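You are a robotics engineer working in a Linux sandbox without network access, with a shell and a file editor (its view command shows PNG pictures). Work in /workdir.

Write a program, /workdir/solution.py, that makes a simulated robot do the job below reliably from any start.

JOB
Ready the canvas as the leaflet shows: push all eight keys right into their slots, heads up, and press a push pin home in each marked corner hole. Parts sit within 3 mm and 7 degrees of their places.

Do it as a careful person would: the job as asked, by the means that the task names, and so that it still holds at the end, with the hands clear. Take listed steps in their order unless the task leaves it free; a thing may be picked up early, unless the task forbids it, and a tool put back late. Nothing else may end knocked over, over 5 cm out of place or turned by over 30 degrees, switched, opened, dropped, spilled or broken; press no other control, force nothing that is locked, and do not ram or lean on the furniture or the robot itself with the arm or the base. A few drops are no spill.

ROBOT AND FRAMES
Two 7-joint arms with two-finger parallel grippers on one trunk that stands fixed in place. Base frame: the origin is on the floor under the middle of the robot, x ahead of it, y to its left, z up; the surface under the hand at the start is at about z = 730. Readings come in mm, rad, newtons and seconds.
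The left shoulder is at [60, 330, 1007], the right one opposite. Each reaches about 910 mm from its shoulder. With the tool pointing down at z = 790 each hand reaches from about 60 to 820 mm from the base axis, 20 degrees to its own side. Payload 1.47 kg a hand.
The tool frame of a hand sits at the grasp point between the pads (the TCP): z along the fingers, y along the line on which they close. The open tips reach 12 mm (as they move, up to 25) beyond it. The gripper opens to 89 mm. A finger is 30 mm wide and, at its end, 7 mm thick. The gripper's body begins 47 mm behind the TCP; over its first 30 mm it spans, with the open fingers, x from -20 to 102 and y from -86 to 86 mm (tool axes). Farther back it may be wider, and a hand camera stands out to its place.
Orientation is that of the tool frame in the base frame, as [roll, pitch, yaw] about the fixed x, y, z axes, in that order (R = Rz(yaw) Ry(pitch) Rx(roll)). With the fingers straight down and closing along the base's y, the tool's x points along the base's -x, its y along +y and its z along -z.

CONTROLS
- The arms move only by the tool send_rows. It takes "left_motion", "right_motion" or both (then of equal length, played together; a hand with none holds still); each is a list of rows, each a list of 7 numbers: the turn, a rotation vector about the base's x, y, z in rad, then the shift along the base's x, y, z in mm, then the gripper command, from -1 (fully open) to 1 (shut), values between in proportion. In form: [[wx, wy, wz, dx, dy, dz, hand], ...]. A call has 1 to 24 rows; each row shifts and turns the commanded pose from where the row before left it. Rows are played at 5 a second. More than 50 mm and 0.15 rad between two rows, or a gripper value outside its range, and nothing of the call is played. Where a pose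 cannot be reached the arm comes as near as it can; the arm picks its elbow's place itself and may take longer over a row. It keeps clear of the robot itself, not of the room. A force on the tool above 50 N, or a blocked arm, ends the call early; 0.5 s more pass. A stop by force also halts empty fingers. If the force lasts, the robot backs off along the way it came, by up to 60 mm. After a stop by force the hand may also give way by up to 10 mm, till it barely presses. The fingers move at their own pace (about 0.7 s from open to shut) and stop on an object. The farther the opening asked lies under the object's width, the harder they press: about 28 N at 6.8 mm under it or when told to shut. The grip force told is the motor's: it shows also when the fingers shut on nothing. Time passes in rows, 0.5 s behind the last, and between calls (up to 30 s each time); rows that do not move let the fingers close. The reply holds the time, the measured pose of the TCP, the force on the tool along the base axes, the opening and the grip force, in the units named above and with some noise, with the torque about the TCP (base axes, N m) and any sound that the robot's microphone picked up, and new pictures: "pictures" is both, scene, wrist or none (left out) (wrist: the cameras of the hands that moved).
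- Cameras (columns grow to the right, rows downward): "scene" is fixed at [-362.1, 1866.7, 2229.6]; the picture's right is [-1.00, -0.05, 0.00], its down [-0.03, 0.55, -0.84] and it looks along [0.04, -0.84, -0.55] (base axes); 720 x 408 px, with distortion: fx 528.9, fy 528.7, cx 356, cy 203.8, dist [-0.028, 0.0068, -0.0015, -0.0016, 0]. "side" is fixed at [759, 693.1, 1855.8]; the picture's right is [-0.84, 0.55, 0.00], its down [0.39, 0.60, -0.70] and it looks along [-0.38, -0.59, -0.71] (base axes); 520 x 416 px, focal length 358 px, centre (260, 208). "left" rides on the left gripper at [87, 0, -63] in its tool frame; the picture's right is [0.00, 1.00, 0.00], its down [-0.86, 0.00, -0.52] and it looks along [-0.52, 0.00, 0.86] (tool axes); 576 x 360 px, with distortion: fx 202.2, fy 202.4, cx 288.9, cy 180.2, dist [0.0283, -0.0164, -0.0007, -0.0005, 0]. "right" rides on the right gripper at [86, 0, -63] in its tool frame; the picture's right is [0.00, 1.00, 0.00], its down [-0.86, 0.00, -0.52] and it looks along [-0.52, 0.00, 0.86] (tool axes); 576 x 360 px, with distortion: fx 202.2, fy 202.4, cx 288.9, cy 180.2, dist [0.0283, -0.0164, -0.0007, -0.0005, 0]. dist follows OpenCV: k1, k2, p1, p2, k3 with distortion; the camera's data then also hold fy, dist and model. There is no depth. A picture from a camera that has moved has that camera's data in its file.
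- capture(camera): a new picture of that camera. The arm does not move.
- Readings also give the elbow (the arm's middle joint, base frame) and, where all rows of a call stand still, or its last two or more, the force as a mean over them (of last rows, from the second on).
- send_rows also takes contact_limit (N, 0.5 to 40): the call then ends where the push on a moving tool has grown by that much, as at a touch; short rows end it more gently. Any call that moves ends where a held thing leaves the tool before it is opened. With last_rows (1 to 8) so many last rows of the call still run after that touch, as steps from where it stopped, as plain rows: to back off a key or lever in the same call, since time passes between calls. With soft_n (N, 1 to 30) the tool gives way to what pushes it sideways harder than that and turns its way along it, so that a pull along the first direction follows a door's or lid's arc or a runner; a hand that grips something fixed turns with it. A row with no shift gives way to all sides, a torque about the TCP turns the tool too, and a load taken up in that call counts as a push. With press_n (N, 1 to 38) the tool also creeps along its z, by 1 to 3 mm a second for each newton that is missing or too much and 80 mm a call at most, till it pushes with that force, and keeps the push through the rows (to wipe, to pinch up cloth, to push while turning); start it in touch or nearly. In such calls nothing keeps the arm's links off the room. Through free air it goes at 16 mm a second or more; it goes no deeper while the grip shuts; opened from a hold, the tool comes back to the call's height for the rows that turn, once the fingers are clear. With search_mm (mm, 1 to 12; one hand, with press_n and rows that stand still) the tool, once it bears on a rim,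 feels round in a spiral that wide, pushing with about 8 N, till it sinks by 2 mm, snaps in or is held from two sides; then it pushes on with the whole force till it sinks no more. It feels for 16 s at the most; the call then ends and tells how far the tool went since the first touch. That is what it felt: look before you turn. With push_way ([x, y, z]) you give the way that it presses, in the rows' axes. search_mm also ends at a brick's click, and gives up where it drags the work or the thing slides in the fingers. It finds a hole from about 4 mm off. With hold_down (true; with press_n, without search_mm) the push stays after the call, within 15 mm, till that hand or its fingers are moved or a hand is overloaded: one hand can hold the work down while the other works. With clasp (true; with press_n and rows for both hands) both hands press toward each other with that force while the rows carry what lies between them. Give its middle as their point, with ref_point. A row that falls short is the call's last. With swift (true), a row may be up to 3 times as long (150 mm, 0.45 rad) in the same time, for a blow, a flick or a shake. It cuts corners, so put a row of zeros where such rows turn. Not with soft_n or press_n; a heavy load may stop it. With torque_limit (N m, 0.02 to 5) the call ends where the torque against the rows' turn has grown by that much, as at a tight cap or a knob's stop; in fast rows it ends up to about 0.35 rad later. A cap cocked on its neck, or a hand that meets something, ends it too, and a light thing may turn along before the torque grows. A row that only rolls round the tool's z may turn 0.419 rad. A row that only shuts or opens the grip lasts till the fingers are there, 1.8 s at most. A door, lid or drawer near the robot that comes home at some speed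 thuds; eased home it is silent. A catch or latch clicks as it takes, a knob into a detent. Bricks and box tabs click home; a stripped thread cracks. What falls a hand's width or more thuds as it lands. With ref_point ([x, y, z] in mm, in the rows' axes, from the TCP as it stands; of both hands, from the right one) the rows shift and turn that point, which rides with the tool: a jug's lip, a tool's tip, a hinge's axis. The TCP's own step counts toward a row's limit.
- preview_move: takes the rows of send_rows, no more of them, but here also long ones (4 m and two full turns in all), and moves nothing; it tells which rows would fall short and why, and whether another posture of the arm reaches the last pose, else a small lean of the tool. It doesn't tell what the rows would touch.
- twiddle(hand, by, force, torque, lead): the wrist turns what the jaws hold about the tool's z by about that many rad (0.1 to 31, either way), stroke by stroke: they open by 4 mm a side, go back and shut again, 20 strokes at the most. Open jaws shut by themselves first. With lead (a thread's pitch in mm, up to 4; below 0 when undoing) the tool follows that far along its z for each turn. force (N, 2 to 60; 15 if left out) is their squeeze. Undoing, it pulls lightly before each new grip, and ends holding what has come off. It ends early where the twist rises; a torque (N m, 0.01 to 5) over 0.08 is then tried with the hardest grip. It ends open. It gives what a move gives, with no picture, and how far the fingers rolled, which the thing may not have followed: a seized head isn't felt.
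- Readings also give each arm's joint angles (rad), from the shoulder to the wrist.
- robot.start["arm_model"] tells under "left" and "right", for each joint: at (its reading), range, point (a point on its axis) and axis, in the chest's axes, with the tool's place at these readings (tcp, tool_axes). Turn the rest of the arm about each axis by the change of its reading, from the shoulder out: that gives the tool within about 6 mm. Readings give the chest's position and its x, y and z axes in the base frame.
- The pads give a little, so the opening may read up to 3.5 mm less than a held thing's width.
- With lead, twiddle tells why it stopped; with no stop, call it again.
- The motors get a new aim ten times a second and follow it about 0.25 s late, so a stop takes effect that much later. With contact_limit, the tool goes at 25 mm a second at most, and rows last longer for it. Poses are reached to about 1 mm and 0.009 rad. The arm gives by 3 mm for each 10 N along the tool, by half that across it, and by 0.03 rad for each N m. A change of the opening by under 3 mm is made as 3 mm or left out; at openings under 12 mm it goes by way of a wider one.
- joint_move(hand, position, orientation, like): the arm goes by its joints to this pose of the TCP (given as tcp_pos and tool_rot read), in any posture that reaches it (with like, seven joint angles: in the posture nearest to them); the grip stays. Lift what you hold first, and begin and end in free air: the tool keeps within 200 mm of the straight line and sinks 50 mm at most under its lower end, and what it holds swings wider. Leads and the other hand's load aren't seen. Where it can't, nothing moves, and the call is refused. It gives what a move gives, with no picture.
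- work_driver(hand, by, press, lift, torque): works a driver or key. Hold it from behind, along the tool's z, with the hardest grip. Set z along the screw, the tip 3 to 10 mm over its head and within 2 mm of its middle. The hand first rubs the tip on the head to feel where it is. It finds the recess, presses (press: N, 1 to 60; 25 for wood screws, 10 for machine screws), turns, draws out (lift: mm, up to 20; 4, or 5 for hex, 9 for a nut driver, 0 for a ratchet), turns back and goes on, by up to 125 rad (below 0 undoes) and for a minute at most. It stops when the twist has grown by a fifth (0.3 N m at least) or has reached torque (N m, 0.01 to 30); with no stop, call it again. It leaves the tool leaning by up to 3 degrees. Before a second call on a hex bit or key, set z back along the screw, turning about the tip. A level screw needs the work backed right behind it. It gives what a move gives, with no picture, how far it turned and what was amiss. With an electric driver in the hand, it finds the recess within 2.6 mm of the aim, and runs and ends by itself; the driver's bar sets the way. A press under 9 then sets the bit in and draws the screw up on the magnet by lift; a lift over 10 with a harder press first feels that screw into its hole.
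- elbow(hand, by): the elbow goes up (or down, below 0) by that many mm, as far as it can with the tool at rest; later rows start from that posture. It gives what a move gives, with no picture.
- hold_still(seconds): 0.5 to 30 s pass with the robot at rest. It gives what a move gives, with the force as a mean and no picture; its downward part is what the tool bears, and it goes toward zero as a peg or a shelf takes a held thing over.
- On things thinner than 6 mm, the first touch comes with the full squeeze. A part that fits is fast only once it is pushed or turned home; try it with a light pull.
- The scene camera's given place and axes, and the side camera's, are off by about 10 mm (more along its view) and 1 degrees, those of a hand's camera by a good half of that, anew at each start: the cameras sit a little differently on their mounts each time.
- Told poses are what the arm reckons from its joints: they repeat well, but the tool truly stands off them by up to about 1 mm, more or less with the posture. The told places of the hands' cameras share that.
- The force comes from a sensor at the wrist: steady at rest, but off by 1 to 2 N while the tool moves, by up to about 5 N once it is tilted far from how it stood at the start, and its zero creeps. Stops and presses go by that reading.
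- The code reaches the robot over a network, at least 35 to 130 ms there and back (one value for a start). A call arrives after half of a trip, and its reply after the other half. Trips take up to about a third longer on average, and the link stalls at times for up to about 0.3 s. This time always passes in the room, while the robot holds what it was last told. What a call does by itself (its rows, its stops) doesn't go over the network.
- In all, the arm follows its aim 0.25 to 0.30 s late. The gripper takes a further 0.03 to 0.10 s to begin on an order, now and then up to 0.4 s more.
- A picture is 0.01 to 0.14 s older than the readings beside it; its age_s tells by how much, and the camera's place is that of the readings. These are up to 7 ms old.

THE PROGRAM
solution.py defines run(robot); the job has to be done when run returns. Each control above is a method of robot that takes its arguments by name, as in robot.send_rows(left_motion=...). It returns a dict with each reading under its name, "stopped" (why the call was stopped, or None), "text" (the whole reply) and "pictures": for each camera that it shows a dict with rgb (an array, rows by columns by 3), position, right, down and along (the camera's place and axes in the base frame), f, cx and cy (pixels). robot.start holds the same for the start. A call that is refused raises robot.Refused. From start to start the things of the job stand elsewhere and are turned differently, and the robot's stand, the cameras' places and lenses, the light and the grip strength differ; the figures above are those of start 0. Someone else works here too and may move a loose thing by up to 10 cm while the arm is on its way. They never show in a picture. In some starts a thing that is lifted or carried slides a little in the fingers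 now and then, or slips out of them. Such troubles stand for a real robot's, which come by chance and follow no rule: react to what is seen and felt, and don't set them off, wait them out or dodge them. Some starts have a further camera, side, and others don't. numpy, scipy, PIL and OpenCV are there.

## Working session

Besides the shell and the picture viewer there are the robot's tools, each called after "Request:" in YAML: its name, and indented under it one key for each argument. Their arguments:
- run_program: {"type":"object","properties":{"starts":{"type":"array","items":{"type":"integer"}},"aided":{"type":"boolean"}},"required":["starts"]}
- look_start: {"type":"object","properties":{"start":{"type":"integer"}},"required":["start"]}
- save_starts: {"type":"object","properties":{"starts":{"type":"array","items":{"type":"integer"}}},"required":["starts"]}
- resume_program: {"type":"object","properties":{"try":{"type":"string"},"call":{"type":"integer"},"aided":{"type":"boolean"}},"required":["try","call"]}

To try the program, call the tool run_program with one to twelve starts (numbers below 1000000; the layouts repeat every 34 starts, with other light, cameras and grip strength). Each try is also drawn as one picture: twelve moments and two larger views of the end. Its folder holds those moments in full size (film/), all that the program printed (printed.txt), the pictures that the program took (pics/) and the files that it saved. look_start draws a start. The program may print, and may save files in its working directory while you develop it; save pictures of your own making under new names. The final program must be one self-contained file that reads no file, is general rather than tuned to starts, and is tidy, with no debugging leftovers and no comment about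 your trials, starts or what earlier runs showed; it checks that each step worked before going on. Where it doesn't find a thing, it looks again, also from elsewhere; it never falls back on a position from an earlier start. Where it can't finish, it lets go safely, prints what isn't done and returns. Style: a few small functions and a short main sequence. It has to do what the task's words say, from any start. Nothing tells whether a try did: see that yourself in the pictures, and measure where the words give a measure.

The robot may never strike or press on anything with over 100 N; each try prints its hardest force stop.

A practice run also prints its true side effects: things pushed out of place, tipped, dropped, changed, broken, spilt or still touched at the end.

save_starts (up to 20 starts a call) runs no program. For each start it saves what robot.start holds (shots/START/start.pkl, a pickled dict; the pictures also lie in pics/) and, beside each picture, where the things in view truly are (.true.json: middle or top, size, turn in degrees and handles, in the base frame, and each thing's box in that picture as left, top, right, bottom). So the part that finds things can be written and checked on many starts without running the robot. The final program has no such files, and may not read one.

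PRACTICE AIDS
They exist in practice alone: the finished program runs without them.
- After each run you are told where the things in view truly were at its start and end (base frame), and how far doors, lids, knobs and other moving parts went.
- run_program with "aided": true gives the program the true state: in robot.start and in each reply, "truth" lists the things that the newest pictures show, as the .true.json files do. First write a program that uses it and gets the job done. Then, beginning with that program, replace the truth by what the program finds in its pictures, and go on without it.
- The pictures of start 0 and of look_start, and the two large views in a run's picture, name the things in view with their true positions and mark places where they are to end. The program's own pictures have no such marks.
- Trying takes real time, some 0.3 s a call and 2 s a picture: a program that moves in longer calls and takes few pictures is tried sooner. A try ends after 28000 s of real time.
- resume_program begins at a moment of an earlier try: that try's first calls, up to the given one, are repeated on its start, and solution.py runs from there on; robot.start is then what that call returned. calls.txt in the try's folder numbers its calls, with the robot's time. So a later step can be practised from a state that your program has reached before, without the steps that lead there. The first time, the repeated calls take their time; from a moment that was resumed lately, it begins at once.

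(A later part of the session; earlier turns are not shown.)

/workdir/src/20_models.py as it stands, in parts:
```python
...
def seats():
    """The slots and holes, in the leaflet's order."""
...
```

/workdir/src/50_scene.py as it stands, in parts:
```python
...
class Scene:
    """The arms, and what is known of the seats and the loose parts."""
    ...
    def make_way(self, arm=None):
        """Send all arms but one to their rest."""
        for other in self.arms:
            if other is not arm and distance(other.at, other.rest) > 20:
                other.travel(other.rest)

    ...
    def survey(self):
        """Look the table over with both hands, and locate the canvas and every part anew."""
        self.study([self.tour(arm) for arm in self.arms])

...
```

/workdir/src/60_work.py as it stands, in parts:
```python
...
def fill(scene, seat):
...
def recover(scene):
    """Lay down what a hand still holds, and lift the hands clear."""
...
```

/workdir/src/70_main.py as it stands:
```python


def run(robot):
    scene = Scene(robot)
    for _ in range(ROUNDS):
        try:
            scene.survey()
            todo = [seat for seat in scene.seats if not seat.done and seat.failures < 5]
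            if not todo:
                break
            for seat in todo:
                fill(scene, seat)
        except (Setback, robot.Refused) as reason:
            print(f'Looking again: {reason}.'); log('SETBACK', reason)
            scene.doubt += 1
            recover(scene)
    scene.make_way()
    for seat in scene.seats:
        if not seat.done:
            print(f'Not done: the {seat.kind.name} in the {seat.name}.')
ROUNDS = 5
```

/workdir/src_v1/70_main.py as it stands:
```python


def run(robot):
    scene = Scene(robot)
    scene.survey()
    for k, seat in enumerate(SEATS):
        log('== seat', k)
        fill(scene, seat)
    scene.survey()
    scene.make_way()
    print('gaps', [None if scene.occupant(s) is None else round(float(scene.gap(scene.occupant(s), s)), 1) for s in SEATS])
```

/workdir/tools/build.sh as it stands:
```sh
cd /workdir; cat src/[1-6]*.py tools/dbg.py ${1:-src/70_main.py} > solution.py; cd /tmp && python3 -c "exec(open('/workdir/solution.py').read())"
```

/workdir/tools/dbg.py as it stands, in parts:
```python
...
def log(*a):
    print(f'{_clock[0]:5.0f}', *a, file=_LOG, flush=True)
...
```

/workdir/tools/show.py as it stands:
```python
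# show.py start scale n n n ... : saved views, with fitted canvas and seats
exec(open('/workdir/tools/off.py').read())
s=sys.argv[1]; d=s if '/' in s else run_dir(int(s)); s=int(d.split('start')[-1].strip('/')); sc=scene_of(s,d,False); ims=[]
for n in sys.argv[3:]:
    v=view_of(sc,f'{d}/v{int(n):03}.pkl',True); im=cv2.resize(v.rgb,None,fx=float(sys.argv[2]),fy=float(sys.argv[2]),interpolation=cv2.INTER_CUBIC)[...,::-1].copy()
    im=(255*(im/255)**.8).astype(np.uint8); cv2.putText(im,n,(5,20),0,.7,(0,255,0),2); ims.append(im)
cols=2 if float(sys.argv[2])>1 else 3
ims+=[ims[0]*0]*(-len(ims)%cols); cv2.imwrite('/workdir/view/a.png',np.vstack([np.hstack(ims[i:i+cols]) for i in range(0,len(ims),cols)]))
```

View /workdir/start0/pics/000_side.png

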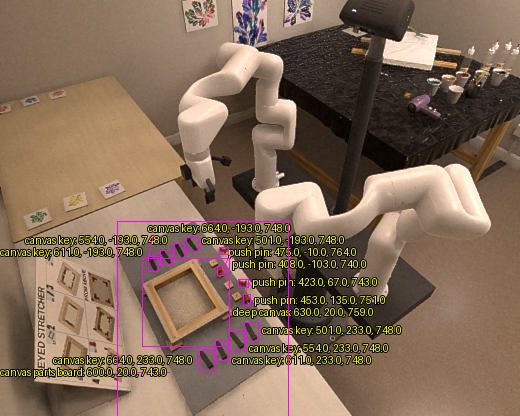

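```bash
cd /workdir; bash tools/build.sh; ls runs | tail -40; time python3 tools/t_plan.py 15 16 17 18 19 21 22 23 24 27 29 30 2>&1 | grep -v "PLAN \(left\|right\) key"
```

```text
002_start1
004_start0
005_start20
006_start20
007_start11
007_start24
007_start5
007_start7
008_start7
009_start7
010_start34
010_start36
010_start37
010_start40
010_start43
010_start47
010_start52
010_start55
010_start56
010_start61
010_start63
010_start64
011_start69
011_start72
011_start76
011_start78
011_start80
011_start82
011_start83
011_start84
011_start85
011_start87
011_start91
011_start92
012_start102
012_start109
[14, 68, 18, 36] 1484 [73, 73, 75, 75, 72, 61, 52, 50, 47, 12, 34, 51, 63, 51, 35, 16]
== layout 15 [680.  20. 776.]
    0 PLAN left pin 17.7 [-160.   32.   21.] lean 19@153 camz 0.3 w 7 r 457 -> [ 82. 113.  41.] lean 20@165 camz 0.3 w 1 r 646
    0 PLAN left pin 17.7 [-157.  -29.   22.] lean 9@151 camz 0.2 w 10 r 536 -> [-89. 113.  42.] lean 10@165 camz 0.2 w 6 r 527
    0 PLAN left pin 17.7 [-189.  118.   -7.] lean 18@-28 camz -0.3 w -5 r 547 -> [  72. -103.   36.] lean 50@150 camz 0.8 w 1 r 618
    0 PLAN right pin 17.7 [-207. -122.  -11.] lean 46@-177 camz 0.7 w -31 r 328 -> [ -91. -128.   36.] lean 50@-105 camz -0.8 w -110 r 483
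  0.4s
== layout 16 [531. -30. 777.]
    0 PLAN left pin 17.7 [-157.   31.   21.] lean 10@133 camz 0.2 w 2 r 414 -> [ 84. 113.  42.] lean 10@150 camz 0.2 w -7 r 568
    0 PLAN right pin 17.7 [-193.  -51.   -4.] lean 17@-32 camz -0.3 w -73 r 400 -> [-102.   97.   32.] lean 50@-135 camz 0.8 w -3 r 355
    0 PLAN right pin 17.7 [-172. -176.   -6.] lean 44@-112 camz 0.7 w 75 r 243 -> [  81. -133.   34.] lean 50@-105 camz -0.8 w -103 r 504
    0 PLAN left pin 17.7 [-199.  109.   -7.] lean 44@120 camz 0.7 w -39 r 221 -> [-107. -112.   34.] lean 50@180 camz -0.8 w -110 r 505
  0.6s
== layout 17 [530. 121. 776.]
    0 PLAN left pin 17.7 [-157.   31.   22.] lean 9@156 camz 0.2 w 6 r 323 -> [ 84. 113.  42.] lean 10@165 camz 0.2 w -6 r 523
    0 PLAN left pin 17.7 [-157.  -29.   21.] lean 9@149 camz 0.2 w 6 r 355 -> [-89. 113.  42.] lean 10@165 camz 0.2 w -1 r 354
    0 PLAN left pin 17.7 [-157.  168.   -7.] lean 25@69 camz -0.4 w 60 r 355 -> [  69. -102.   30.] lean 70@150 camz 0.9 w -0 r 408
  RESTAGE pin [(array([-161., -120.,  -25.]), array([ 0.89, -0.45, -0.08]))]
    0 PLAN right pin 17.7 [-137. -136.   -3.] lean 27@172 camz 0.4 w -86 r 399 -> [ -65. -221.   -2.] lean 25@-150 camz 0.4 w 1 r 362
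    0 PLAN right pin 17.7 [ -62. -219.   -6.] lean 25@30 camz -0.4 w 0 r 575 -> [-101. -127.   30.] lean 70@-135 camz 0.9 w 7 r 285
  1.4s
== layout 18 [681. -30. 776.]
    0 PLAN left pin 17.7 [-160.  -80.   19.] lean 30@132 camz 0.5 w -5 r 513 -> [ 79. 114.  40.] lean 30@165 camz 0.5 w 5 r 619
    0 PLAN left pin 17.7 [-195.   49.   -6.] lean 18@18 camz -0.3 w 52 r 575 -> [-104.  122.   34.] lean 50@150 camz 0.8 w -8 r 382
  RESTAGE pin [(array([-194.,  -34.,  -26.]), array([-0.63, -0.58, -0.51])), (array([-227.,  108.,  -36.]), array([ 0.84,  0.54, -0.05]))]
    0 PLAN left pin 22 [-226.  109.  -20.] lean 7@-151 camz 0.1 w 69 r 454 -> [-88. 235.  -9.] lean 5@180 camz 0.1 w 14 r 526
    0 PLAN left pin 17.7 [-58. 235.  -8.] lean 15@0 camz -0.3 w 11 r 639 -> [  67. -107.   30.] lean 80@165 camz 1.0 w 27 r 627
  RESTAGE pin [(array([-194.,  -34.,  -26.]), array([-0.63, -0.58, -0.51]))]
    0 PLAN left pin 22 [-199.  -39.   -8.] lean 1@-160 camz -0.0 w -94 r 578 -> [-91. 235.  -6.] lean 25@180 camz 0.4 w 16 r 443
    0 PLAN left pin 17.7 [-60. 235.  -8.] lean 15@0 camz -0.3 w 11 r 637 -> [-100.  -99.   28.] lean 80@135 camz 1.0 w -6 r 478
  1.8s
== layout 19 [530.  21. 777.]
    0 PLAN left pin 17.7 [-157.   32.   21.] lean 10@136 camz 0.2 w -1 r 379 -> [ 84. 113.  42.] lean 10@165 camz 0.2 w 5 r 548
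    0 PLAN left pin 17.7 [-156.  -29.   21.] lean 9@134 camz 0.2 w 1 r 423 -> [-89. 113.  42.] lean 10@150 camz 0.2 w -3 r 390
    0 PLAN left pin 17.7 [-185.  225.   -7.] lean 26@118 camz -0.4 w 113 r 234 -> [  68. -101.   30.] lean 70@150 camz 0.9 w 11 r 462
  RESTAGE pin [(array([-190.,  -71.,  -24.]), array([-0.85,  0.04, -0.52]))]
    0 PLAN right pin 22 [-205.  -68.  -11.] lean 22@162 camz -0.4 w 115 r 358 -> [ -84. -231.   -6.] lean 5@-150 camz 0.1 w 14 r 383
    0 PLAN right pin 17.7 [ -62. -219.   -6.] lean 25@30 camz -0.4 w 10 r 531 -> [-105. -123.   30.] lean 70@-150 camz 0.9 w -4 r 230
  1.1s
== layout 21 [580. 120. 777.]
    0 PLAN left pin 17.7 [-157.   31.   21.] lean 10@152 camz 0.2 w -2 r 365 -> [ 84. 113.  42.] lean 10@165 camz 0.2 w -6 r 572
    0 PLAN left pin 17.7 [-157.  -29.   22.] lean 10@150 camz 0.2 w 5 r 395 -> [-89. 113.  42.] lean 10@165 camz 0.2 w -3 r 403
    0 PLAN right pin 17.7 [-134. -161.   -6.] lean 46@-38 camz 0.7 w 122 r 561 -> [  81. -133.   32.] lean 50@-105 camz -0.8 w -119 r 569
    0 PLAN left pin 17.7 [-202.   68.  -10.] lean 44@-138 camz -0.5 w -45 r 325 -> [-104. -102.   34.] lean 60@150 camz 0.9 w 12 r 317
  1.0s
== layout 22 [630.  21. 778.]
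    0 PLAN left pin 17.7 [-159.  -27.   20.] lean 19@144 camz 0.3 w 3 r 450 -> [ 82. 113.  41.] lean 20@165 camz 0.3 w 2 r 598
    0 PLAN left pin 17.7 [-217.   31.  -18.] lean 59@-169 camz 0.9 w 71 r 369 -> [-91. 130.  35.] lean 50@105 camz -0.8 w 105 r 431
  RESTAGE pin [(array([-173.,  131.,  -25.]), array([ 0.71,  0.7 , -0.09])), (array([-182.,  -70.,  -25.]), array([ 0.72,  0.69, -0.05]))]
    0 PLAN left pin 22 [-168.  135.   -9.] lean 6@-101 camz 0.1 w 71 r 444 -> [-84. 235.  -8.] lean 5@180 camz 0.1 w 9 r 470
    0 PLAN left pin 17.7 [-58. 235.  -6.] lean 25@0 camz -0.4 w 7 r 621 -> [  68. -101.   30.] lean 70@150 camz 0.9 w 4 r 540
  RESTAGE pin [(array([-182.,  -70.,  -25.]), array([ 0.72,  0.69, -0.05]))]
  NO PLAN
  5.4s
== layout 23 [531.  20. 776.]
    0 PLAN left pin 17.7 [-157.   32.   21.] lean 9@136 camz 0.2 w -1 r 380 -> [ 84. 113.  42.] lean 10@165 camz 0.2 w 5 r 548
    0 PLAN left pin 17.7 [-157.  -29.   22.] lean 9@136 camz 0.2 w 3 r 425 -> [-89. 113.  42.] lean 10@150 camz 0.2 w -3 r 390
  RESTAGE pin [(array([-192., -133.,  -25.]), array([ 0.68, -0.73, -0.09])), (array([-192.,  135.,  -26.]), array([-0.71, -0.49, -0.51]))]
    0 PLAN left pin 22 [-198.  131.   -8.] lean 1@-138 camz -0.0 w -112 r 325 -> [-91. 235.  -6.] lean 25@180 camz 0.4 w 15 r 286
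    0 PLAN left pin 17.7 [-58. 235.  -6.] lean 25@0 camz -0.4 w 8 r 523 -> [  68. -101.   30.] lean 70@150 camz 0.9 w 11 r 463
  RESTAGE pin [(array([-192., -133.,  -25.]), array([ 0.68, -0.73, -0.09]))]
    0 PLAN right pin 22 [-194. -134.   -9.] lean 9@-171 camz 0.1 w -90 r 317 -> [ -90. -235.   -9.] lean 5@-150 camz 0.1 w 14 r 375
    0 PLAN right pin 17.7 [ -62. -219.   -6.] lean 25@30 camz -0.4 w 10 r 531 -> [-105. -123.   30.] lean 70@-150 camz 0.9 w -5 r 231
  2.3s
== layout 24 [530.  20. 776.]
    0 PLAN left pin 17.7 [-157.   33.   22.] lean 9@134 camz 0.2 w -3 r 380 -> [ 84. 113.  42.] lean 10@165 camz 0.2 w 5 r 548
    0 PLAN left pin 17.7 [-157.  -27.   22.] lean 10@132 camz 0.2 w -1 r 421 -> [-89. 113.  42.] lean 10@150 camz 0.2 w -3 r 390
    0 PLAN left pin 17.7 [-172.  158.   -6.] lean 16@68 camz -0.3 w 100 r 335 -> [  67. -107.   31.] lean 80@165 camz 1.0 w 35 r 492
  RESTAGE pin [(array([-199., -152.,  -35.]), array([-0.99,  0.11, -0.13]))]
    0 PLAN right pin 22 [-211. -153.  -12.] lean 5@-71 camz -0.0 w -38 r 320 -> [ -81. -240.   -1.] lean 5@150 camz -0.1 w 132 r 392
    0 PLAN right pin 17.7 [ -62. -251.   -6.] lean 25@-30 camz -0.4 w -35 r 503 -> [-105. -123.   30.] lean 70@-150 camz 0.9 w -3 r 230
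  1.8s
== layout 27 [530.  70. 777.]
  RESTAGE key [(array([-211.,  239.,  -39.]), array([-0.99, -0.12, -0.01]))]
    0 PLAN left pin 17.7 [-157.   31.   21.] lean 9@148 camz 0.2 w 5 r 351 -> [ 84. 113.  42.] lean 10@165 camz 0.2 w -0 r 533
    0 PLAN left pin 17.7 [-157.  -27.   21.] lean 10@131 camz 0.2 w -7 r 384 -> [-89. 113.  42.] lean 10@165 camz 0.2 w 7 r 370
    0 PLAN left pin 17.7 [-201.  -69.  -10.] lean 26@175 camz -0.4 w -96 r 359 -> [  71. -103.   40.] lean 70@150 camz 0.9 w 6 r 434
  RESTAGE pin [(array([-216.,  146.,  -36.]), array([ 0.06,  1.  , -0.03]))]
    0 PLAN left pin 22 [-224.  145.  -13.] lean 23@145 camz -0.2 w 105 r 176 -> [-91. 235.  -1.] lean 15@30 camz -0.3 w 29 r 435
    0 PLAN left pin 17.7 [-62. 251.  -6.] lean 25@30 camz -0.4 w 25 r 500 -> [-101.  -97.   30.] lean 70@135 camz 0.9 w -2 r 304
  1.8s
== layout 29 [530.  70. 777.]
    0 PLAN left pin 17.7 [-157.   31.   21.] lean 10@150 camz 0.2 w 7 r 349 -> [ 84. 113.  42.] lean 10@165 camz 0.2 w -0 r 534
    0 PLAN left pin 17.7 [-171.  145.   -6.] lean 43@119 camz 0.7 w -69 r 227 -> [-97. 130.  34.] lean 50@120 camz -0.8 w 113 r 283
    0 PLAN right pin 17.7 [-179. -156.   -6.] lean 44@-64 camz 0.7 w 101 r 382 -> [  81. -133.   34.] lean 50@-105 camz -0.8 w -115 r 510
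    0 PLAN left pin 17.7 [-212.  -31.  -15.] lean 46@172 camz 0.7 w 68 r 287 -> [-103. -112.   39.] lean 60@180 camz -0.9 w -112 r 408
  0.6s
== layout 30 [480.  20. 776.]
    0 PLAN left pin 17.7 [-177. -120.   -8.] lean 15@53 camz -0.3 w 106 r 471 -> [ 67. 117.  29.] lean 80@165 camz 1.0 w 12 r 325
  RESTAGE pin [(array([-190.,  135.,  -25.]), array([-0.76, -0.4 , -0.51])), (array([-186.,   39.,  -24.]), array([ 0.39,  0.91, -0.11])), (array([-222.,  -31.,  -37.]), array([ 0.46, -0.89, -0.03]))]
    0 PLAN left pin 22 [-196.  131.   -8.] lean 3@-82 camz -0.0 w -110 r 295 -> [-91. 235.  -6.] lean 25@180 camz 0.4 w 18 r 237
    0 PLAN left pin 17.7 [-58. 235.  -6.] lean 25@0 camz -0.4 w 9 r 473 -> [-105.  123.   30.] lean 70@150 camz 0.9 w 2 r 177
  RESTAGE pin [(array([-186.,   39.,  -24.]), array([ 0.39,  0.91, -0.11])), (array([-222.,  -31.,  -37.]), array([ 0.46, -0.89, -0.03]))]
    0 PLAN left pin 22 [-226.  -22.  -19.] lean 8@115 camz 0.1 w -3 r 350 -> [-99. 235.  -7.] lean 5@180 camz 0.1 w 14 r 309
    0 PLAN left pin 17.7 [-58. 235.  -6.] lean 25@0 camz -0.4 w 9 r 473 -> [ 72. -97.  30.] lean 70@135 camz 0.9 w -8 r 424
  RESTAGE pin [(array([-186.,   39.,  -24.]), array([ 0.39,  0.91, -0.11]))]
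    0 PLAN right pin 17.7 [-180.   57.   -2.] lean 44@-117 camz 0.7 w 12 r 307 -> [ -73. -225.   -2.] lean 45@-150 camz 0.7 w 19 r 207
    0 PLAN right pin 17.7 [ -62. -219.   -6.] lean 25@30 camz -0.4 w 8 r 485 -> [-105. -123.   30.] lean 70@-150 camz 0.9 w -14 r 197
  6.0s
real	0m27.376s
user	0m53.455s
sys	0m0.158s
```

```bash
cd /workdir; cat > tools/m_pins.py <<'E'


def run(robot):
    scene = Scene(robot)
    for _ in range(3):
        try:
            scene.survey()
            todo = [seat for seat in scene.seats[8:] if not seat.done and seat.failures < 5]
            if not todo:
                break
            for seat in todo:
                fill(scene, seat)
        except (Setback, robot.Refused) as reason:
            log('SETBACK', reason)
            scene.doubt += 1
            recover(scene)
    scene.make_way()
    print([seat.gap for seat in scene.seats[8:]])
E
bash tools/build.sh tools/m_pins.py
```

```text
(no output)
```

Request:
run_program:
  starts: [98,86,57,50]

```text
start 98: the program ran to its end; ended at 340 s after 211 calls; force stops 0; side effects: none; picture: runs/013_start98/film.png
truly, at the start (base frame, mm): canvas key middle [314.0, 245.0, 748.0], turned 35.0 degrees; canvas key middle [351.0, -193.0, 748.0], turned 93.0 degrees; canvas key middle [404.0, 233.0, 748.0], turned -85.0 degrees; canvas key middle [405.0, -193.0, 748.0], turned 88.0 degrees; canvas key middle [461.0, 233.0, 748.0], turned -94.0 degrees; canvas key middle [461.0, -193.0, 748.0], turned 93.0 degrees; canvas key middle [552.0, 207.0, 748.0], turned -22.0 degrees; canvas key middle [515.0, -193.0, 748.0], turned 88.0 degrees; push pin middle [284.0, 152.0, 748.0], turned 155.0 degrees; push pin middle [297.0, 66.0, 751.0], turned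 135.0 degrees; push pin middle [262.0, -18.0, 740.0], turned 26.0 degrees; push pin middle [290.0, -118.0, 751.0], turned 121.0 degrees; deep canvas middle [480.0, 20.0, 759.0], turned -90.0 degrees; canvas parts board middle [450.0, 20.0, 743.0], turned -90.0 degrees
truly, at the end (base frame, mm): canvas key middle [314.0, 245.0, 748.0], turned 35.0 degrees; canvas key middle [351.0, -193.0, 748.0], turned 93.0 degrees; canvas key middle [404.0, 233.0, 748.0], turned -85.0 degrees; canvas key middle [405.0, -193.0, 748.0], turned 88.0 degrees; canvas key middle [461.0, 233.0, 748.0], turned -94.0 degrees; canvas key middle [461.0, -193.0, 748.0], turned 93.0 degrees; canvas key middle [552.0, 207.0, 748.0], turned -22.0 degrees; canvas key middle [515.0, -193.0, 748.0], turned 88.0 degrees; push pin middle [284.0, 152.0, 748.0], turned 155.0 degrees; push pin middle [566.0, 132.0, 785.0], turned -159.0 degrees; push pin middle [262.0, -18.0, 740.0], turned 26.0 degrees; push pin middle [393.0, 131.0, 785.0], turned 98.0 degrees; purple poured coaster middle [515.0, -705.0, 734.0], turned -86.0 degrees; yellow poured coaster middle [675.0, -715.0, 734.0], turned -97.0 degrees
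[np.float64(0.25), np.float64(0.25), None, None]

start 86: the program ran to its end; ended at 311 s after 208 calls; force stops 0; side effects: none; picture: runs/013_start86/film.png
truly, at the start (base frame, mm): canvas key middle [551.0, 183.0, 748.0], turned -94.0 degrees; canvas key middle [509.0, -246.0, 748.0], turned 112.0 degrees; canvas key middle [604.0, 183.0, 748.0], turned -85.0 degrees; canvas key middle [604.0, -243.0, 748.0], turned 88.0 degrees; canvas key middle [661.0, 183.0, 748.0], turned -94.0 degrees; canvas key middle [661.0, -243.0, 748.0], turned 93.0 degrees; canvas key middle [714.0, 183.0, 748.0], turned -85.0 degrees; canvas key middle [714.0, -243.0, 748.0], turned 88.0 degrees; push pin middle [459.0, 82.0, 740.0], turned 116.0 degrees; push pin middle [470.0, 13.0, 743.0], turned 172.0 degrees; push pin middle [481.0, -69.0, 748.0], turned 151.0 degrees; push pin middle [525.0, -115.0, 764.0], turned -90.0 degrees; canvas parts board middle [650.0, -30.0, 743.0], turned -90.0 degrees; deep canvas middle [680.0, -30.0, 759.0], turned -90.0 degrees
truly, at the end (base frame, mm): canvas key middle [551.0, 183.0, 748.0], turned -94.0 degrees; canvas key middle [509.0, -246.0, 748.0], turned 112.0 degrees; canvas key middle [604.0, 183.0, 748.0], turned -85.0 degrees; canvas key middle [604.0, -243.0, 748.0], turned 88.0 degrees; canvas key middle [661.0, 183.0, 748.0], turned -94.0 degrees; canvas key middle [661.0, -243.0, 748.0], turned 93.0 degrees; canvas key middle [714.0, 183.0, 748.0], turned -85.0 degrees; canvas key middle [714.0, -243.0, 748.0], turned 88.0 degrees; push pin middle [459.0, 82.0, 740.0], turned 116.0 degrees; push pin middle [594.0, 83.0, 785.0], turned 141.0 degrees; push pin middle [481.0, -69.0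, 748.0], turned 151.0 degrees; push pin middle [767.0, 83.0, 785.0], turned -55.0 degrees
[np.float64(0.25), np.float64(0.5), None, None]

start 57: the program ran to its end; ended at 283 s after 206 calls; force stops 0; side effects: none; picture: runs/013_start57/film.png
truly, at the start (base frame, mm): canvas key middle [367.0, 236.0, 748.0], turned -96.0 degrees; canvas key middle [401.0, -193.0, 748.0], turned 93.0 degrees; canvas key middle [454.0, 233.0, 748.0], turned -85.0 degrees; canvas key middle [455.0, -193.0, 748.0], turned 88.0 degrees; canvas key middle [511.0, 233.0, 748.0], turned -94.0 degrees; canvas key middle [511.0, -193.0, 748.0], turned 93.0 degrees; canvas key middle [564.0, 233.0, 748.0], turned -85.0 degrees; canvas key middle [565.0, -193.0, 748.0], turned 88.0 degrees; push pin middle [333.0, 152.0, 748.0], turned 162.0 degrees; push pin middle [375.0, 50.0, 764.0], turned -90.0 degrees; push pin middle [375.0, -10.0, 764.0], turned -90.0 degrees; push pin middle [345.0, -119.0, 751.0], turned 22.0 degrees; deep canvas middle [530.0, 20.0, 759.0], turned -90.0 degrees; canvas parts board middle [500.0, 20.0, 743.0], turned -90.0 degrees
truly, at the end (base frame, mm): canvas key middle [367.0, 236.0, 748.0], turned -96.0 degrees; canvas key middle [401.0, -193.0, 748.0], turned 93.0 degrees; canvas key middle [454.0, 233.0, 748.0], turned -85.0 degrees; canvas key middle [455.0, -193.0, 748.0], turned 88.0 degrees; canvas key middle [511.0, 233.0, 748.0], turned -94.0 degrees; canvas key middle [511.0, -193.0, 748.0], turned 93.0 degrees; canvas key middle [564.0, 233.0, 748.0], turned -85.0 degrees; canvas key middle [565.0, -193.0, 748.0], turned 88.0 degrees; push pin middle [333.0, 152.0, 748.0], turned 162.0 degrees; push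 pin middle [616.0, 132.0, 785.0], turned -66.0 degrees; push pin middle [442.0, 132.0, 787.0], turned -64.0 degrees; push pin middle [345.0, -119.0, 751.0], turned 22.0 degrees; purple poured coaster middle [565.0, -705.0, 734.0], turned -86.0 degrees
[np.float64(0.25), np.float64(1.5), None, None]

start 50: the program ran to its end; ended at 466 s after 280 calls; force stops 0; side effects: none; picture: runs/013_start50/film.png
truly, at the start (base frame, mm): canvas key middle [401.0, 183.0, 748.0], turned -94.0 degrees; canvas key middle [401.0, -243.0, 748.0], turned 93.0 degrees; canvas key middle [454.0, 183.0, 748.0], turned -85.0 degrees; canvas key middle [454.0, -243.0, 748.0], turned 88.0 degrees; canvas key middle [511.0, 183.0, 748.0], turned -94.0 degrees; canvas key middle [511.0, -243.0, 748.0], turned 93.0 degrees; canvas key middle [564.0, 183.0, 748.0], turned -85.0 degrees; canvas key middle [564.0, -243.0, 748.0], turned 88.0 degrees; push pin middle [344.0, 56.0, 751.0], turned -176.0 degrees; push pin middle [375.0, 0.0, 764.0], turned -90.0 degrees; push pin middle [325.0, -73.0, 743.0], turned -171.0 degrees; push pin middle [370.0, -180.0, 751.0], turned -45.0 degrees; deep canvas middle [530.0, -30.0, 759.0], turned -90.0 degrees; canvas parts board middle [500.0, -30.0, 743.0], turned -90.0 degrees
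truly, at the end (base frame, mm): canvas key middle [401.0, 183.0, 748.0], turned -94.0 degrees; canvas key middle [401.0, -243.0, 748.0], turned 93.0 degrees; canvas key middle [454.0, 183.0, 748.0], turned -85.0 degrees; canvas key middle [454.0, -243.0, 748.0], turned 88.0 degrees; canvas key middle [511.0, 183.0, 748.0], turned -94.0 degrees; canvas key middle [511.0, -243.0, 748.0], turned 93.0 degrees; canvas key middle [564.0, 183.0, 748.0], turned -85.0 degrees; canvas key middle [564.0, -244.0, 748.0], turned 88.0 degrees; push pin middle [616.0, 81.0, 785.0], turned 99.0 degrees; push pin middle [443.0, 81.0, 789.0], turned -177.0 degrees; purple poured coaster middle [565.0, -755.0, 734.0], turned -86.0 degrees
[np.float64(0.25), np.float64(1.587991469432772), np.float64(-0.25), np.float64(0.25)]
```

```bash
cd /workdir; cut -c1-260 runs/013_start50/log.txt
```

```text
   46 survey right 0.94 [530.11 -30.29 776.4 ] -0.04
   46 survey left 0.94 [528.78 -31.1  776.26] -0.03
   46 gaps None None None None None None None None None None None None loose ppppkkkkkkkk
   46 == far left hole
   46 PLAN left pin 17.7 [-157.   32.   21.] lean 10@130 camz 0.2 w -1 r 413 -> [ 84. 113.  42.] lean 10@150 camz 0.2 w -6 r 566
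   58 v8 refit pin 1.00 [ 0.12  0.3  -0.02]
   65 gripped 17.7 [-0.33  0.05  0.97] [0.1, 0.1, 0.4]
   72 v9 canvas 0.86 [-0.05 -0.36  0.14] -0.00
   72 load 0.94 n 42 rot [ 1.48 -0.76  0.23] mid [ 0.65 -0.13  0.39]
   78 touch [ 0.51  0.05 13.14] [0.0, 0.1, 0.6] 17.7 stopped in row 6 (left hand): the force on the tool changed by as much as was asked; the commanded pose now lies on the row's line, as far along as th []
   96 search [ 4.5  -0.07  7.49] [0.8, -2.0, 7.6] 17.7  ['the left tool went since the first touch: [-4.5, -2.6, -5.4]']
   98 press [ 4.51 -0.2   7.36] [-0.1, -0.6, 9.6] 17.7  []
  100 unload [ 4.46 -2.95  7.62] [-0.1, 0.0, 2.6] 17.7  []
  103 v10 canvas 0.94 [-1.02 -0.8   0.3 ] 0.04
  103 gap None felt 7.6 [ 5.5  0.  -0.  17. ]
  103 SETBACK the pin is not in its seat
  152 survey right 0.94 [529.5  -31.08 776.35] 0.01
  152 survey left 0.94 [528.17 -31.76 776.44] 0.02
  152 gaps None None None None None None None None None None None None loose ppppkkkkkkkk
  152 == far left hole
  152 PLAN left pin 17.7 [-197.  112.   -6.] lean 44@114 camz 0.7 w -40 r 229 -> [ 81. 133.  34.] lean 50@105 camz -0.8 w 110 r 504
  168 v19 refit pin 0.98 [ 0.16  0.14 -0.01]
  174 gripped 17.9 [ 0.02 -0.2  -0.08] [-0.1, 0.2, 0.2]
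  185 v20 canvas 0.88 [-0.06  0.07  0.2 ] -0.36
  185 load 1.00 n 79 rot [ 3.6  -0.13 -0.94] mid [ 0.25 -0.22 -0.01]
  192 touch [ 0.6  -0.15  8.63] [0.3, -0.5, -0.4] 17.9 stopped in row 8 (left hand): the force on the tool changed by as much as was asked; the commanded pose now lies on the row's line, as far along as th []
  210 search [ 0.76  3.73 -0.14] [2.4, 2.0, 7.0] 17.7  ['the left tool went since the first touch: [0.1, -2.7, -7.2]']
  215 v21 canvas 0.82 [ 0.38 -0.42  0.35] -0.41
  215 gap 4.25 felt -0.1 [ 4.25  0.33  0.45 17.  ]
  215 PLAN left pin 0 [ 94. 108.  63.] lean 15@150 camz 0.3 w -6 r 558 -> [ 94. 108.  54.] lean 15@150 camz 0.3 w -6 r 557
  222 v22 canvas 0.91 [ 0.57 -0.76 -0.04] -0.08
  227 press 8 [ 2.67 -0.32  5.66] [-1.1, 0.2, 9.1]  []
  230 press 24 [1.18 0.76 1.  ] [-1.8, 1.2, 19.4]  ['heard: snap']
  232 press 1 [-2.61  2.36  1.68] [1.5, -0.4, 2.4]  []
  235 v23 canvas 0.85 [ 0.38 -0.29 -0.05] -0.04
  235 gap 0.25 felt 1.7 [ 0.25  0.1   0.31 16.  ]
  235 == near left hole
  235 PLAN left pin 17.7 [-193.  -49.   -4.] lean 18@-26 camz -0.3 w 10 r 562 -> [-105.  123.   32.] lean 50@150 camz 0.8 w 6 r 249
  239 v24 refit pin 1.00 [ 0.88 -0.55  0.03]
  247 gripped 17.9 [-0.13  0.1  -0.44] [-0.2, 0.3, 0.6]
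  255 v25 canvas 0.83 [0.71 0.07 0.44] 0.06
  255 load 0.98 n 32 rot [1.43 0.31 0.16] mid [-0.64 -0.1  -0.26]
  262 touch [-0.5  -0.19  9.07] [-0.2, 0.1, -0.1] 17.9 stopped in row 7 (left hand): the force on the tool changed by as much as was asked; the commanded pose now lies on the row's line, as far along as th []
  280 search [-3.46  1.87  1.63] [-5.1, -0.9, 7.5] 17.7  ['the left tool went since the first touch: [2.2, 2.4, -6.3]']
  282 press [-3.48  1.99  1.64] [-1.1, 1.3, 8.7] 17.7  []
  284 unload [-3.53  1.05  1.59] [-0.7, 0.9, 4.1] 17.7  []
  288 v26 canvas 0.84 [1.09 1.67 0.53] 0.00
  288 gap 1.587991469432772 felt 1.6 [0 0 0 0]
  288 == far right hole
  293    no goal [  67. -117.   29.] lean 80@-165 camz 1.0 w -6 r 361 l short: row 19, 20 (row 19: joint 2, 5 at its end (1 is at the shoulder); short by 11.0 mm and 0.122 rad; ano
  293 PLAN right pin 17.7 [-168. -169.   -7.] lean 15@-98 camz -0.2 w -126 r 300 -> [  69. -122.   29.] lean 80@-150 camz 1.0 w 20 r 369
  303 v27 refit pin 1.00 [ 0.8   0.03 -0.21]
  310 gripped 17.9 [-0.72  0.91  0.28] [1.2, 0.7, 0.8]
  322 v28 canvas 0.73 [0.52 1.47 0.22] -0.09
  322 load 0.97 n 29 rot [ 0.39 -0.32  1.91] mid [-0.46 -0.05 -0.37]
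  329 touch [-0.04  0.21  7.39] [0.8, 2.9, -0.3] 17.7 stopped in row 8 (right hand): the force on the tool changed by as much as was asked; the commanded pose now lies on the row's line, as far along as t []
  347 search [3.18 1.73 0.59] [2.9, 2.9, 7.7] 17.7  ['the right tool went since the first touch: [2.0, -2.4, -5.5]']
  352 v29 canvas 0.63 [1.39 0.03 0.21] -0.07
  352 gap 4.75 felt 0.6 [4.75 0.07 0.46 8.  ]
  352 PLAN right pin 0 [  94. -110.   64.] lean 15@-165 camz 0.3 w -4 r 535 -> [  94. -110.   54.] lean 15@-165 camz 0.3 w -4 r 534
  356 v30 canvas 0.81 [ 1.15 -0.05  0.12] -0.10
  361 press 8 [0.73 1.36 6.18] [-1.4, 1.0, 8.1]  []
  364 press 24 [-0.91  2.16  1.3 ] [-2.0, -0.1, 22.7]  ['heard: snap']
  366 press 1 [-5.91  1.02  1.69] [1.7, 0.0, 2.6]  []
  369 v31 canvas 0.79 [ 1.13  0.1  -0.03] -0.05
  369 gap 0.5 felt 1.7 [ 0.5  0.1  0.5 16. ]
  369 == near right hole
  369    no goal [-104. -122.   29.] lean 80@-150 camz 1.0 w 10 r 229 l short: row 20 (row 20: the arm would meet the robot's body; short by 6.0 mm and 0.0 rad; another posture of 
  369 PLAN right pin 17.7 [18. 39. -4.] lean 16@-53 camz -0.3 w -81 r 599 -> [-106. -117.   29.] lean 80@-165 camz 1.0 w -28 r 237
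  374 v32 refit pin 0.96 [ 2.09  0.08 -0.4 ]
  382 gripped 17.9 [0.06 0.48 0.14] [1.6, 0.8, 0.9]
  392 v33 canvas 0.70 [1.69 0.08 0.25] -0.08
  392 load 0.93 n 28 rot [-0.22  1.05 -0.37] mid [-0.7   0.05 -0.25]
  400 touch [-0.68 -0.05  7.74] [-0.3, 2.3, -0.6] 17.9 stopped in row 8 (right hand): the force on the tool changed by as much as was asked; the commanded pose now lies on the row's line, as far along as t []
  417 search [ 1.28 -3.9   0.33] [7.8, 5.0, 7.8] 17.7  ['the right tool went since the first touch: [-3.7, -3.3, -5.8]']
  422 v34 canvas 0.73 [ 0.05 -0.2   0.24] -0.06
  422 gap 2.5 felt 0.3 [ 2.5   0.09  0.44 10.  ]
  422 PLAN right pin 0 [ -79. -108.   61.] lean 15@-150 camz 0.3 w 5 r 376 -> [ -79. -108.   54.] lean 15@-150 camz 0.3 w 5 r 375
  426 v35 canvas 0.80 [-0.59 -0.11  0.05] -0.06
  432 press 8 [1.05 0.44 6.3 ] [0.7, 0.7, 9.0]  []
  434 press 24 [1.07 1.39 1.38] [-0.2, 0.8, 22.9]  ['heard: snap']
  436 press 1 [-1.36  0.34  1.99] [0.4, 0.5, 0.6]  []
  440 v36 canvas 0.82 [-0.67  0.09  0.  ] -0.07
  440 gap 0.25 felt 2.0 [ 0.25  0.11  0.48 16.  ]
  458 survey right 0.81 [529.12 -31.33 776.24] -0.07
  458 survey left 0.79 [528.76 -32.15 776.95] -0.05
  458 gaps None None None None None None None None 0.25 1.587991469432772 -0.25 0.25 loose kkkkkkkk
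```

```bash
cd /workdir; for s in 98 86 57; do echo "## $s"; sed 's/stopped in row.*th \[\]/STOP/' runs/013_start$s/log.txt | grep -v "survey\|canvas 0" | cut -c1-230; done; python3 tools/show.py 50 1.4 8 9 10 26
```

```text
## 98
   45 gaps None None None None None None None None None None None None loose ppppkkkkkkkk
   45 == far left hole
   45 PLAN left pin 17.7 [-174.   70.   -6.] lean 44@69 camz 0.7 w -100 r 323 -> [ 68. 101.  32.] lean 50@-150 camz -0.8 w -107 r 445
   61 v8 refit pin 1.00 [ 0.36 -0.24  0.01]
   68 gripped 17.7 [-0.46 -0.76 -0.33] [-0.5, 0.3, 0.2]
   77 load 1.00 n 62 rot [-1.19  0.53  0.26] mid [-1.11  0.06  0.19]
   83 touch [ 0.39 -0.1   8.64] [0.3, 0.1, 0.2] 17.7 STOP
  100 search [-0.49  3.77  2.76] [-3.0, -3.9, 8.2] 17.7  ['the left tool went since the first touch: [3.0, 2.2, -3.5]']
  103 press [-0.59  3.82  2.83] [1.4, -1.2, 7.1] 17.7  []
  105 unload [-1.08  3.51  2.82] [-0.3, -2.1, 1.0] 17.7  []
  109 gap 4.25 felt 2.8 [ 4.25  0.22  0.31 15.  ]
  109 PLAN left pin 0 [ 94. 110.  63.] lean 15@165 camz 0.3 w 7 r 493 -> [ 94. 110.  54.] lean 15@165 camz 0.3 w 7 r 492
  122 press 8 [ 0.01 -0.65  6.21] [-1.1, 0.3, 7.7]  []
  124 press 24 [-1.27 -1.26  1.42] [-2.3, 1.5, 23.9]  ['heard: snap']
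  126 press 1 [-7.15  2.39  1.99] [0.3, -0.3, 1.3]  []
  129 gap 0.5 felt 2.0 [ 0.5   0.08  0.31 12.  ]
  129 == near left hole
  129 SETBACK no pin can be taken to the near left hole
  181 gaps None None None None None None None None 0.0 None None None loose pppkkkkkkkk
  181 == near left hole
  181 SETBACK no pin can be taken to the near left hole
  242 gaps None None None None None None None None 0.25 None None None loose pppkkkkkkkk
  242 == near left hole
  242 PLAN left pin 17.7 [-173. -115.   -6.] lean 44@53 camz 0.7 w -88 r 458 -> [-92. 133.  34.] lean 50@105 camz -0.8 w 104 r 280
  259 v29 refit pin 1.00 [0.89 0.12 0.03]
  265 gripped 17.7 [-0.06  0.09 -0.27] [-0.2, 0.2, 0.3]
  279 load 1.00 n 68 rot [-0.76 -0.25  0.17] mid [-0.32  0.05  0.49]
  286 touch [-0.27 -0.    8.43] [0.3, 0.2, -0.1] 17.7 STOP
  303 search [1.45 0.92 1.93] [4.6, -3.4, 5.7] 17.7  ['the left tool went since the first touch: [-2.9, -0.9, -5.4]']
  306 press [1.48 0.81 2.05] [0.3, 1.1, 9.0] 17.7  []
  307 unload [1.56 0.73 2.05] [1.8, -0.8, 2.6] 17.7  []
  312 gap 3.75 felt 2.1 [ 3.75  0.23  0.52 14.  ]
  312 PLAN left pin 0 [-86. 112.  60.] lean 0@45 camz 0.0 w -14 r 394 -> [-86. 112.  51.] lean 0@165 camz 0.0 w 106 r 393
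  325 press 8 [ 1.78 -0.38  6.24] [-1.1, 1.0, 7.9]  []
  328 press 24 [ 1.72 -0.63  1.44] [-0.4, 0.5, 23.0]  ['heard: snap']
  330 press 1 [-4.09  2.12  2.44] [0.3, 0.3, 1.3]  []
  333 gap 0.25 felt 2.4 [ 0.25  0.1   0.31 16.  ]
  333 == far right hole
  333 SETBACK no pin can be taken to the far right hole
## 86
   42 gaps None None None None None None None None None None None None loose ppppkkkkkkkk
   42 == far left hole
   42 PLAN left pin 17.7 [-160.  -79.   19.] lean 30@133 camz 0.5 w -2 r 512 -> [ 79. 114.  40.] lean 30@165 camz 0.5 w 5 r 619
   58 v8 refit pin 1.00 [-0.46  0.22  0.02]
   64 gripped 17.5 [-0.2   0.17  0.37] [0.4, 0.8, 0.0]
   70 load 0.90 n 27 rot [0.27 0.19 0.59] mid [ 0.29 -0.04  0.37]
   77 touch [0.11 0.02 8.29] [0.6, 1.2, 0.3] 17.5 stopped in row 10 (left hand): the force on the tool changed by as much as was asked; the commanded pose now lies on the row's line, as far along as t []
   95 search [-1.03 -2.01  1.32] [-1.2, -5.3, 9.4] 17.5  ['the left tool went since the first touch: [-2.8, 3.0, -6.4]']
   97 press [-0.82 -2.08  1.31] [0.5, -1.0, 7.9] 17.5  []
   99 unload [-0.78 -2.29  1.34] [1.2, -0.4, 3.2] 17.5  []
  102 gap 1.3439263571180116 felt 1.3 [0 0 0 3]
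  102 == near left hole
  102 PLAN left pin 17.7 [-194.   48.   -4.] lean 19@9 camz -0.3 w 54 r 587 -> [-105.  123.   34.] lean 50@150 camz 0.8 w -8 r 381
  106 v11 refit pin 1.00 [ 0.48 -0.42 -0.04]
  112 gripped 17.5 [-0.18  0.11 -0.43] [1.0, -0.2, -0.4]
  122 load 0.92 n 28 rot [-1.36  0.55 -1.05] mid [-0.98  0.03 -0.86]
  129 touch [0.17 0.58 8.01] [0.3, 1.5, 0.0] 17.5 STOP
  146 search [-4.43  3.42  1.55] [-6.6, -0.1, 7.8] 17.5  ['the left tool went since the first touch: [4.7, 1.9, -5.8]']
  149 press [-4.31  3.67  1.42] [-2.4, 1.4, 9.7] 17.5  []
  150 unload [-4.33  2.97  1.41] [0.3, -1.1, 2.6] 17.5  []
  154 gap 1.4077638891427005 felt 1.4 [0 0 0 0]
  154 == far right hole
  154 SETBACK no pin can be taken to the far right hole
  202 gaps None None None None None None None None 4.5 5.5 None None loose ppkkkkkkkk
  202 == far left hole
  202 PLAN left pin 0 [ 85. 113.  65.] lean 35@150 camz 0.6 w -13 r 610 -> [ 85. 112.  55.] lean 35@165 camz 0.6 w 5 r 607
  222 press 8 [ 2.11 -0.38  5.86] [-0.6, 0.9, 8.1]  []
  224 press 24 [ 1.68 -0.91  0.79] [-3.0, 1.8, 20.1]  ['heard: snap']
  226 press 1 [-1.23  0.48  1.55] [1.9, 1.1, 2.7]  []
  229 gap 1.548188865634398 felt 1.5 [0 0 0 0]
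  229 == near left hole
  229 PLAN left pin 0 [-78. 112.  64.] lean 15@180 camz 0.3 w 27 r 544 -> [-79. 108.  54.] lean 15@150 camz 0.3 w -6 r 537
  237 press 8 [ 0.75 -1.1   5.5 ] [-1.0, 0.7, 7.9]  []
  240 press 24 [-1.27 -1.71  0.87] [-1.5, 1.1, 23.1]  ['heard: snap']
  242 press 1 [-4.91 -0.74  1.67] [1.6, 0.7, 2.7]  []
  245 gap 0.5 felt 1.7 [ 0.5   0.1   0.33 16.  ]
  245 == far right hole
  245 SETBACK no pin can be taken to the far right hole
  292 gaps None None None None None None None None 0.25 0.5 None None loose ppkkkkkkkk
  292 == far right hole
  292 SETBACK no pin can be taken to the far right hole
## 57
   43 gaps None None None None None None None None None None None None loose ppppkkkkkkkk
   43 == far left hole
   43 PLAN left pin 17.7 [-157.   32.   22.] lean 10@136 camz 0.2 w -2 r 378 -> [ 84. 113.  42.] lean 10@165 camz 0.2 w 5 r 548
   54 v8 refit pin 1.00 [-0.25  0.58 -0.04]
   60 gripped 17.6 [-0.2   0.36  0.49] [0.4, 0.4, 0.3]
   66 load 0.98 n 42 rot [-0.86 -0.15 -0.44] mid [1.2  0.11 0.81]
   73 touch [ 0.61 -0.23  8.78] [0.3, 0.0, 0.2] 17.6 STOP
   90 search [-1.8  -1.77  1.28] [2.0, -2.3, 7.7] 17.6  ['the left tool went since the first touch: [-2.0, 2.8, -6.8]']
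   93 press [-1.85 -1.55  1.18] [1.7, -1.1, 7.7] 17.6  []
   94 unload [-1.85 -1.71  1.24] [1.5, -0.2, 2.8] 17.6  []
   97 gap 6.0 felt 1.2 [ 6.    0.07  0.25 18.  ]
   97 PLAN left pin 0 [ 94. 110.  65.] lean 15@165 camz 0.3 w 5 r 540 -> [ 94. 110.  54.] lean 15@165 camz 0.3 w 5 r 539
  104 press 8 [ 2.32 -1.72  6.75] [0.7, -0.3, 7.3]  []
  106 press 24 [ 3.02 -3.3   5.55] [-0.3, -0.2, 22.3]  []
  108 press 1 [-1.76 -0.57  2.58] [0.7, 0.3, 2.4]  ['heard: snap']
  111 gap 0.5 felt 2.6 [ 0.5   0.08  0.29 17.  ]
  111 == near left hole
  111 PLAN left pin 17.7 [-157.  -28.   21.] lean 10@133 camz 0.2 w 2 r 421 -> [-89. 113.  42.] lean 10@150 camz 0.2 w -3 r 390
  114 v13 refit pin 1.00 [-0.26  0.5  -0.03]
  120 gripped 17.6 [0.9  0.68 0.65] [0.1, -0.1, 0.2]
  126 load 0.88 n 40 rot [ 0.41 -0.12  0.04] mid [0.59 0.01 0.15]
  132 touch [0.17 0.36 8.71] [0.4, 0.1, 0.0] 17.6 STOP
  149 search [ 0.49 -2.2   0.77] [5.7, -5.7, 6.9] 17.6  ['the left tool went since the first touch: [-3.8, 1.6, -6.3]']
  152 gap 6.0 felt 0.8 [ 6.    0.09  0.29 19.  ]
  152 PLAN left pin 0 [-79. 108.  65.] lean 15@150 camz 0.3 w -3 r 383 -> [-79. 108.  54.] lean 15@150 camz 0.3 w -3 r 381
  158 press 8 [ 2.53 -0.97  5.89] [0.1, 0.4, 8.4]  []
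  160 press 24 [ 3.46 -1.79  5.07] [-0.9, 0.9, 24.6]  []
  162 press 1 [-3.23  2.38  3.29] [0.5, 0.0, 0.6]  []
  165 gap 3.25 felt 3.3 [ 3.25  0.08  0.28 17.  ]
  165 SETBACK the pin in the near left hole is not home
  211 gaps None None None None None None None None 0.25 1.75 None None loose ppkkkkkkkk
  211 == far right hole
  211 SETBACK no pin can be taken to the far right hole
  267 gaps None None None None None None None None 0.25 1.5 None None loose ppkkkkkkkk
  267 == far right hole
  267 SETBACK no pin can be taken to the far right hole
```

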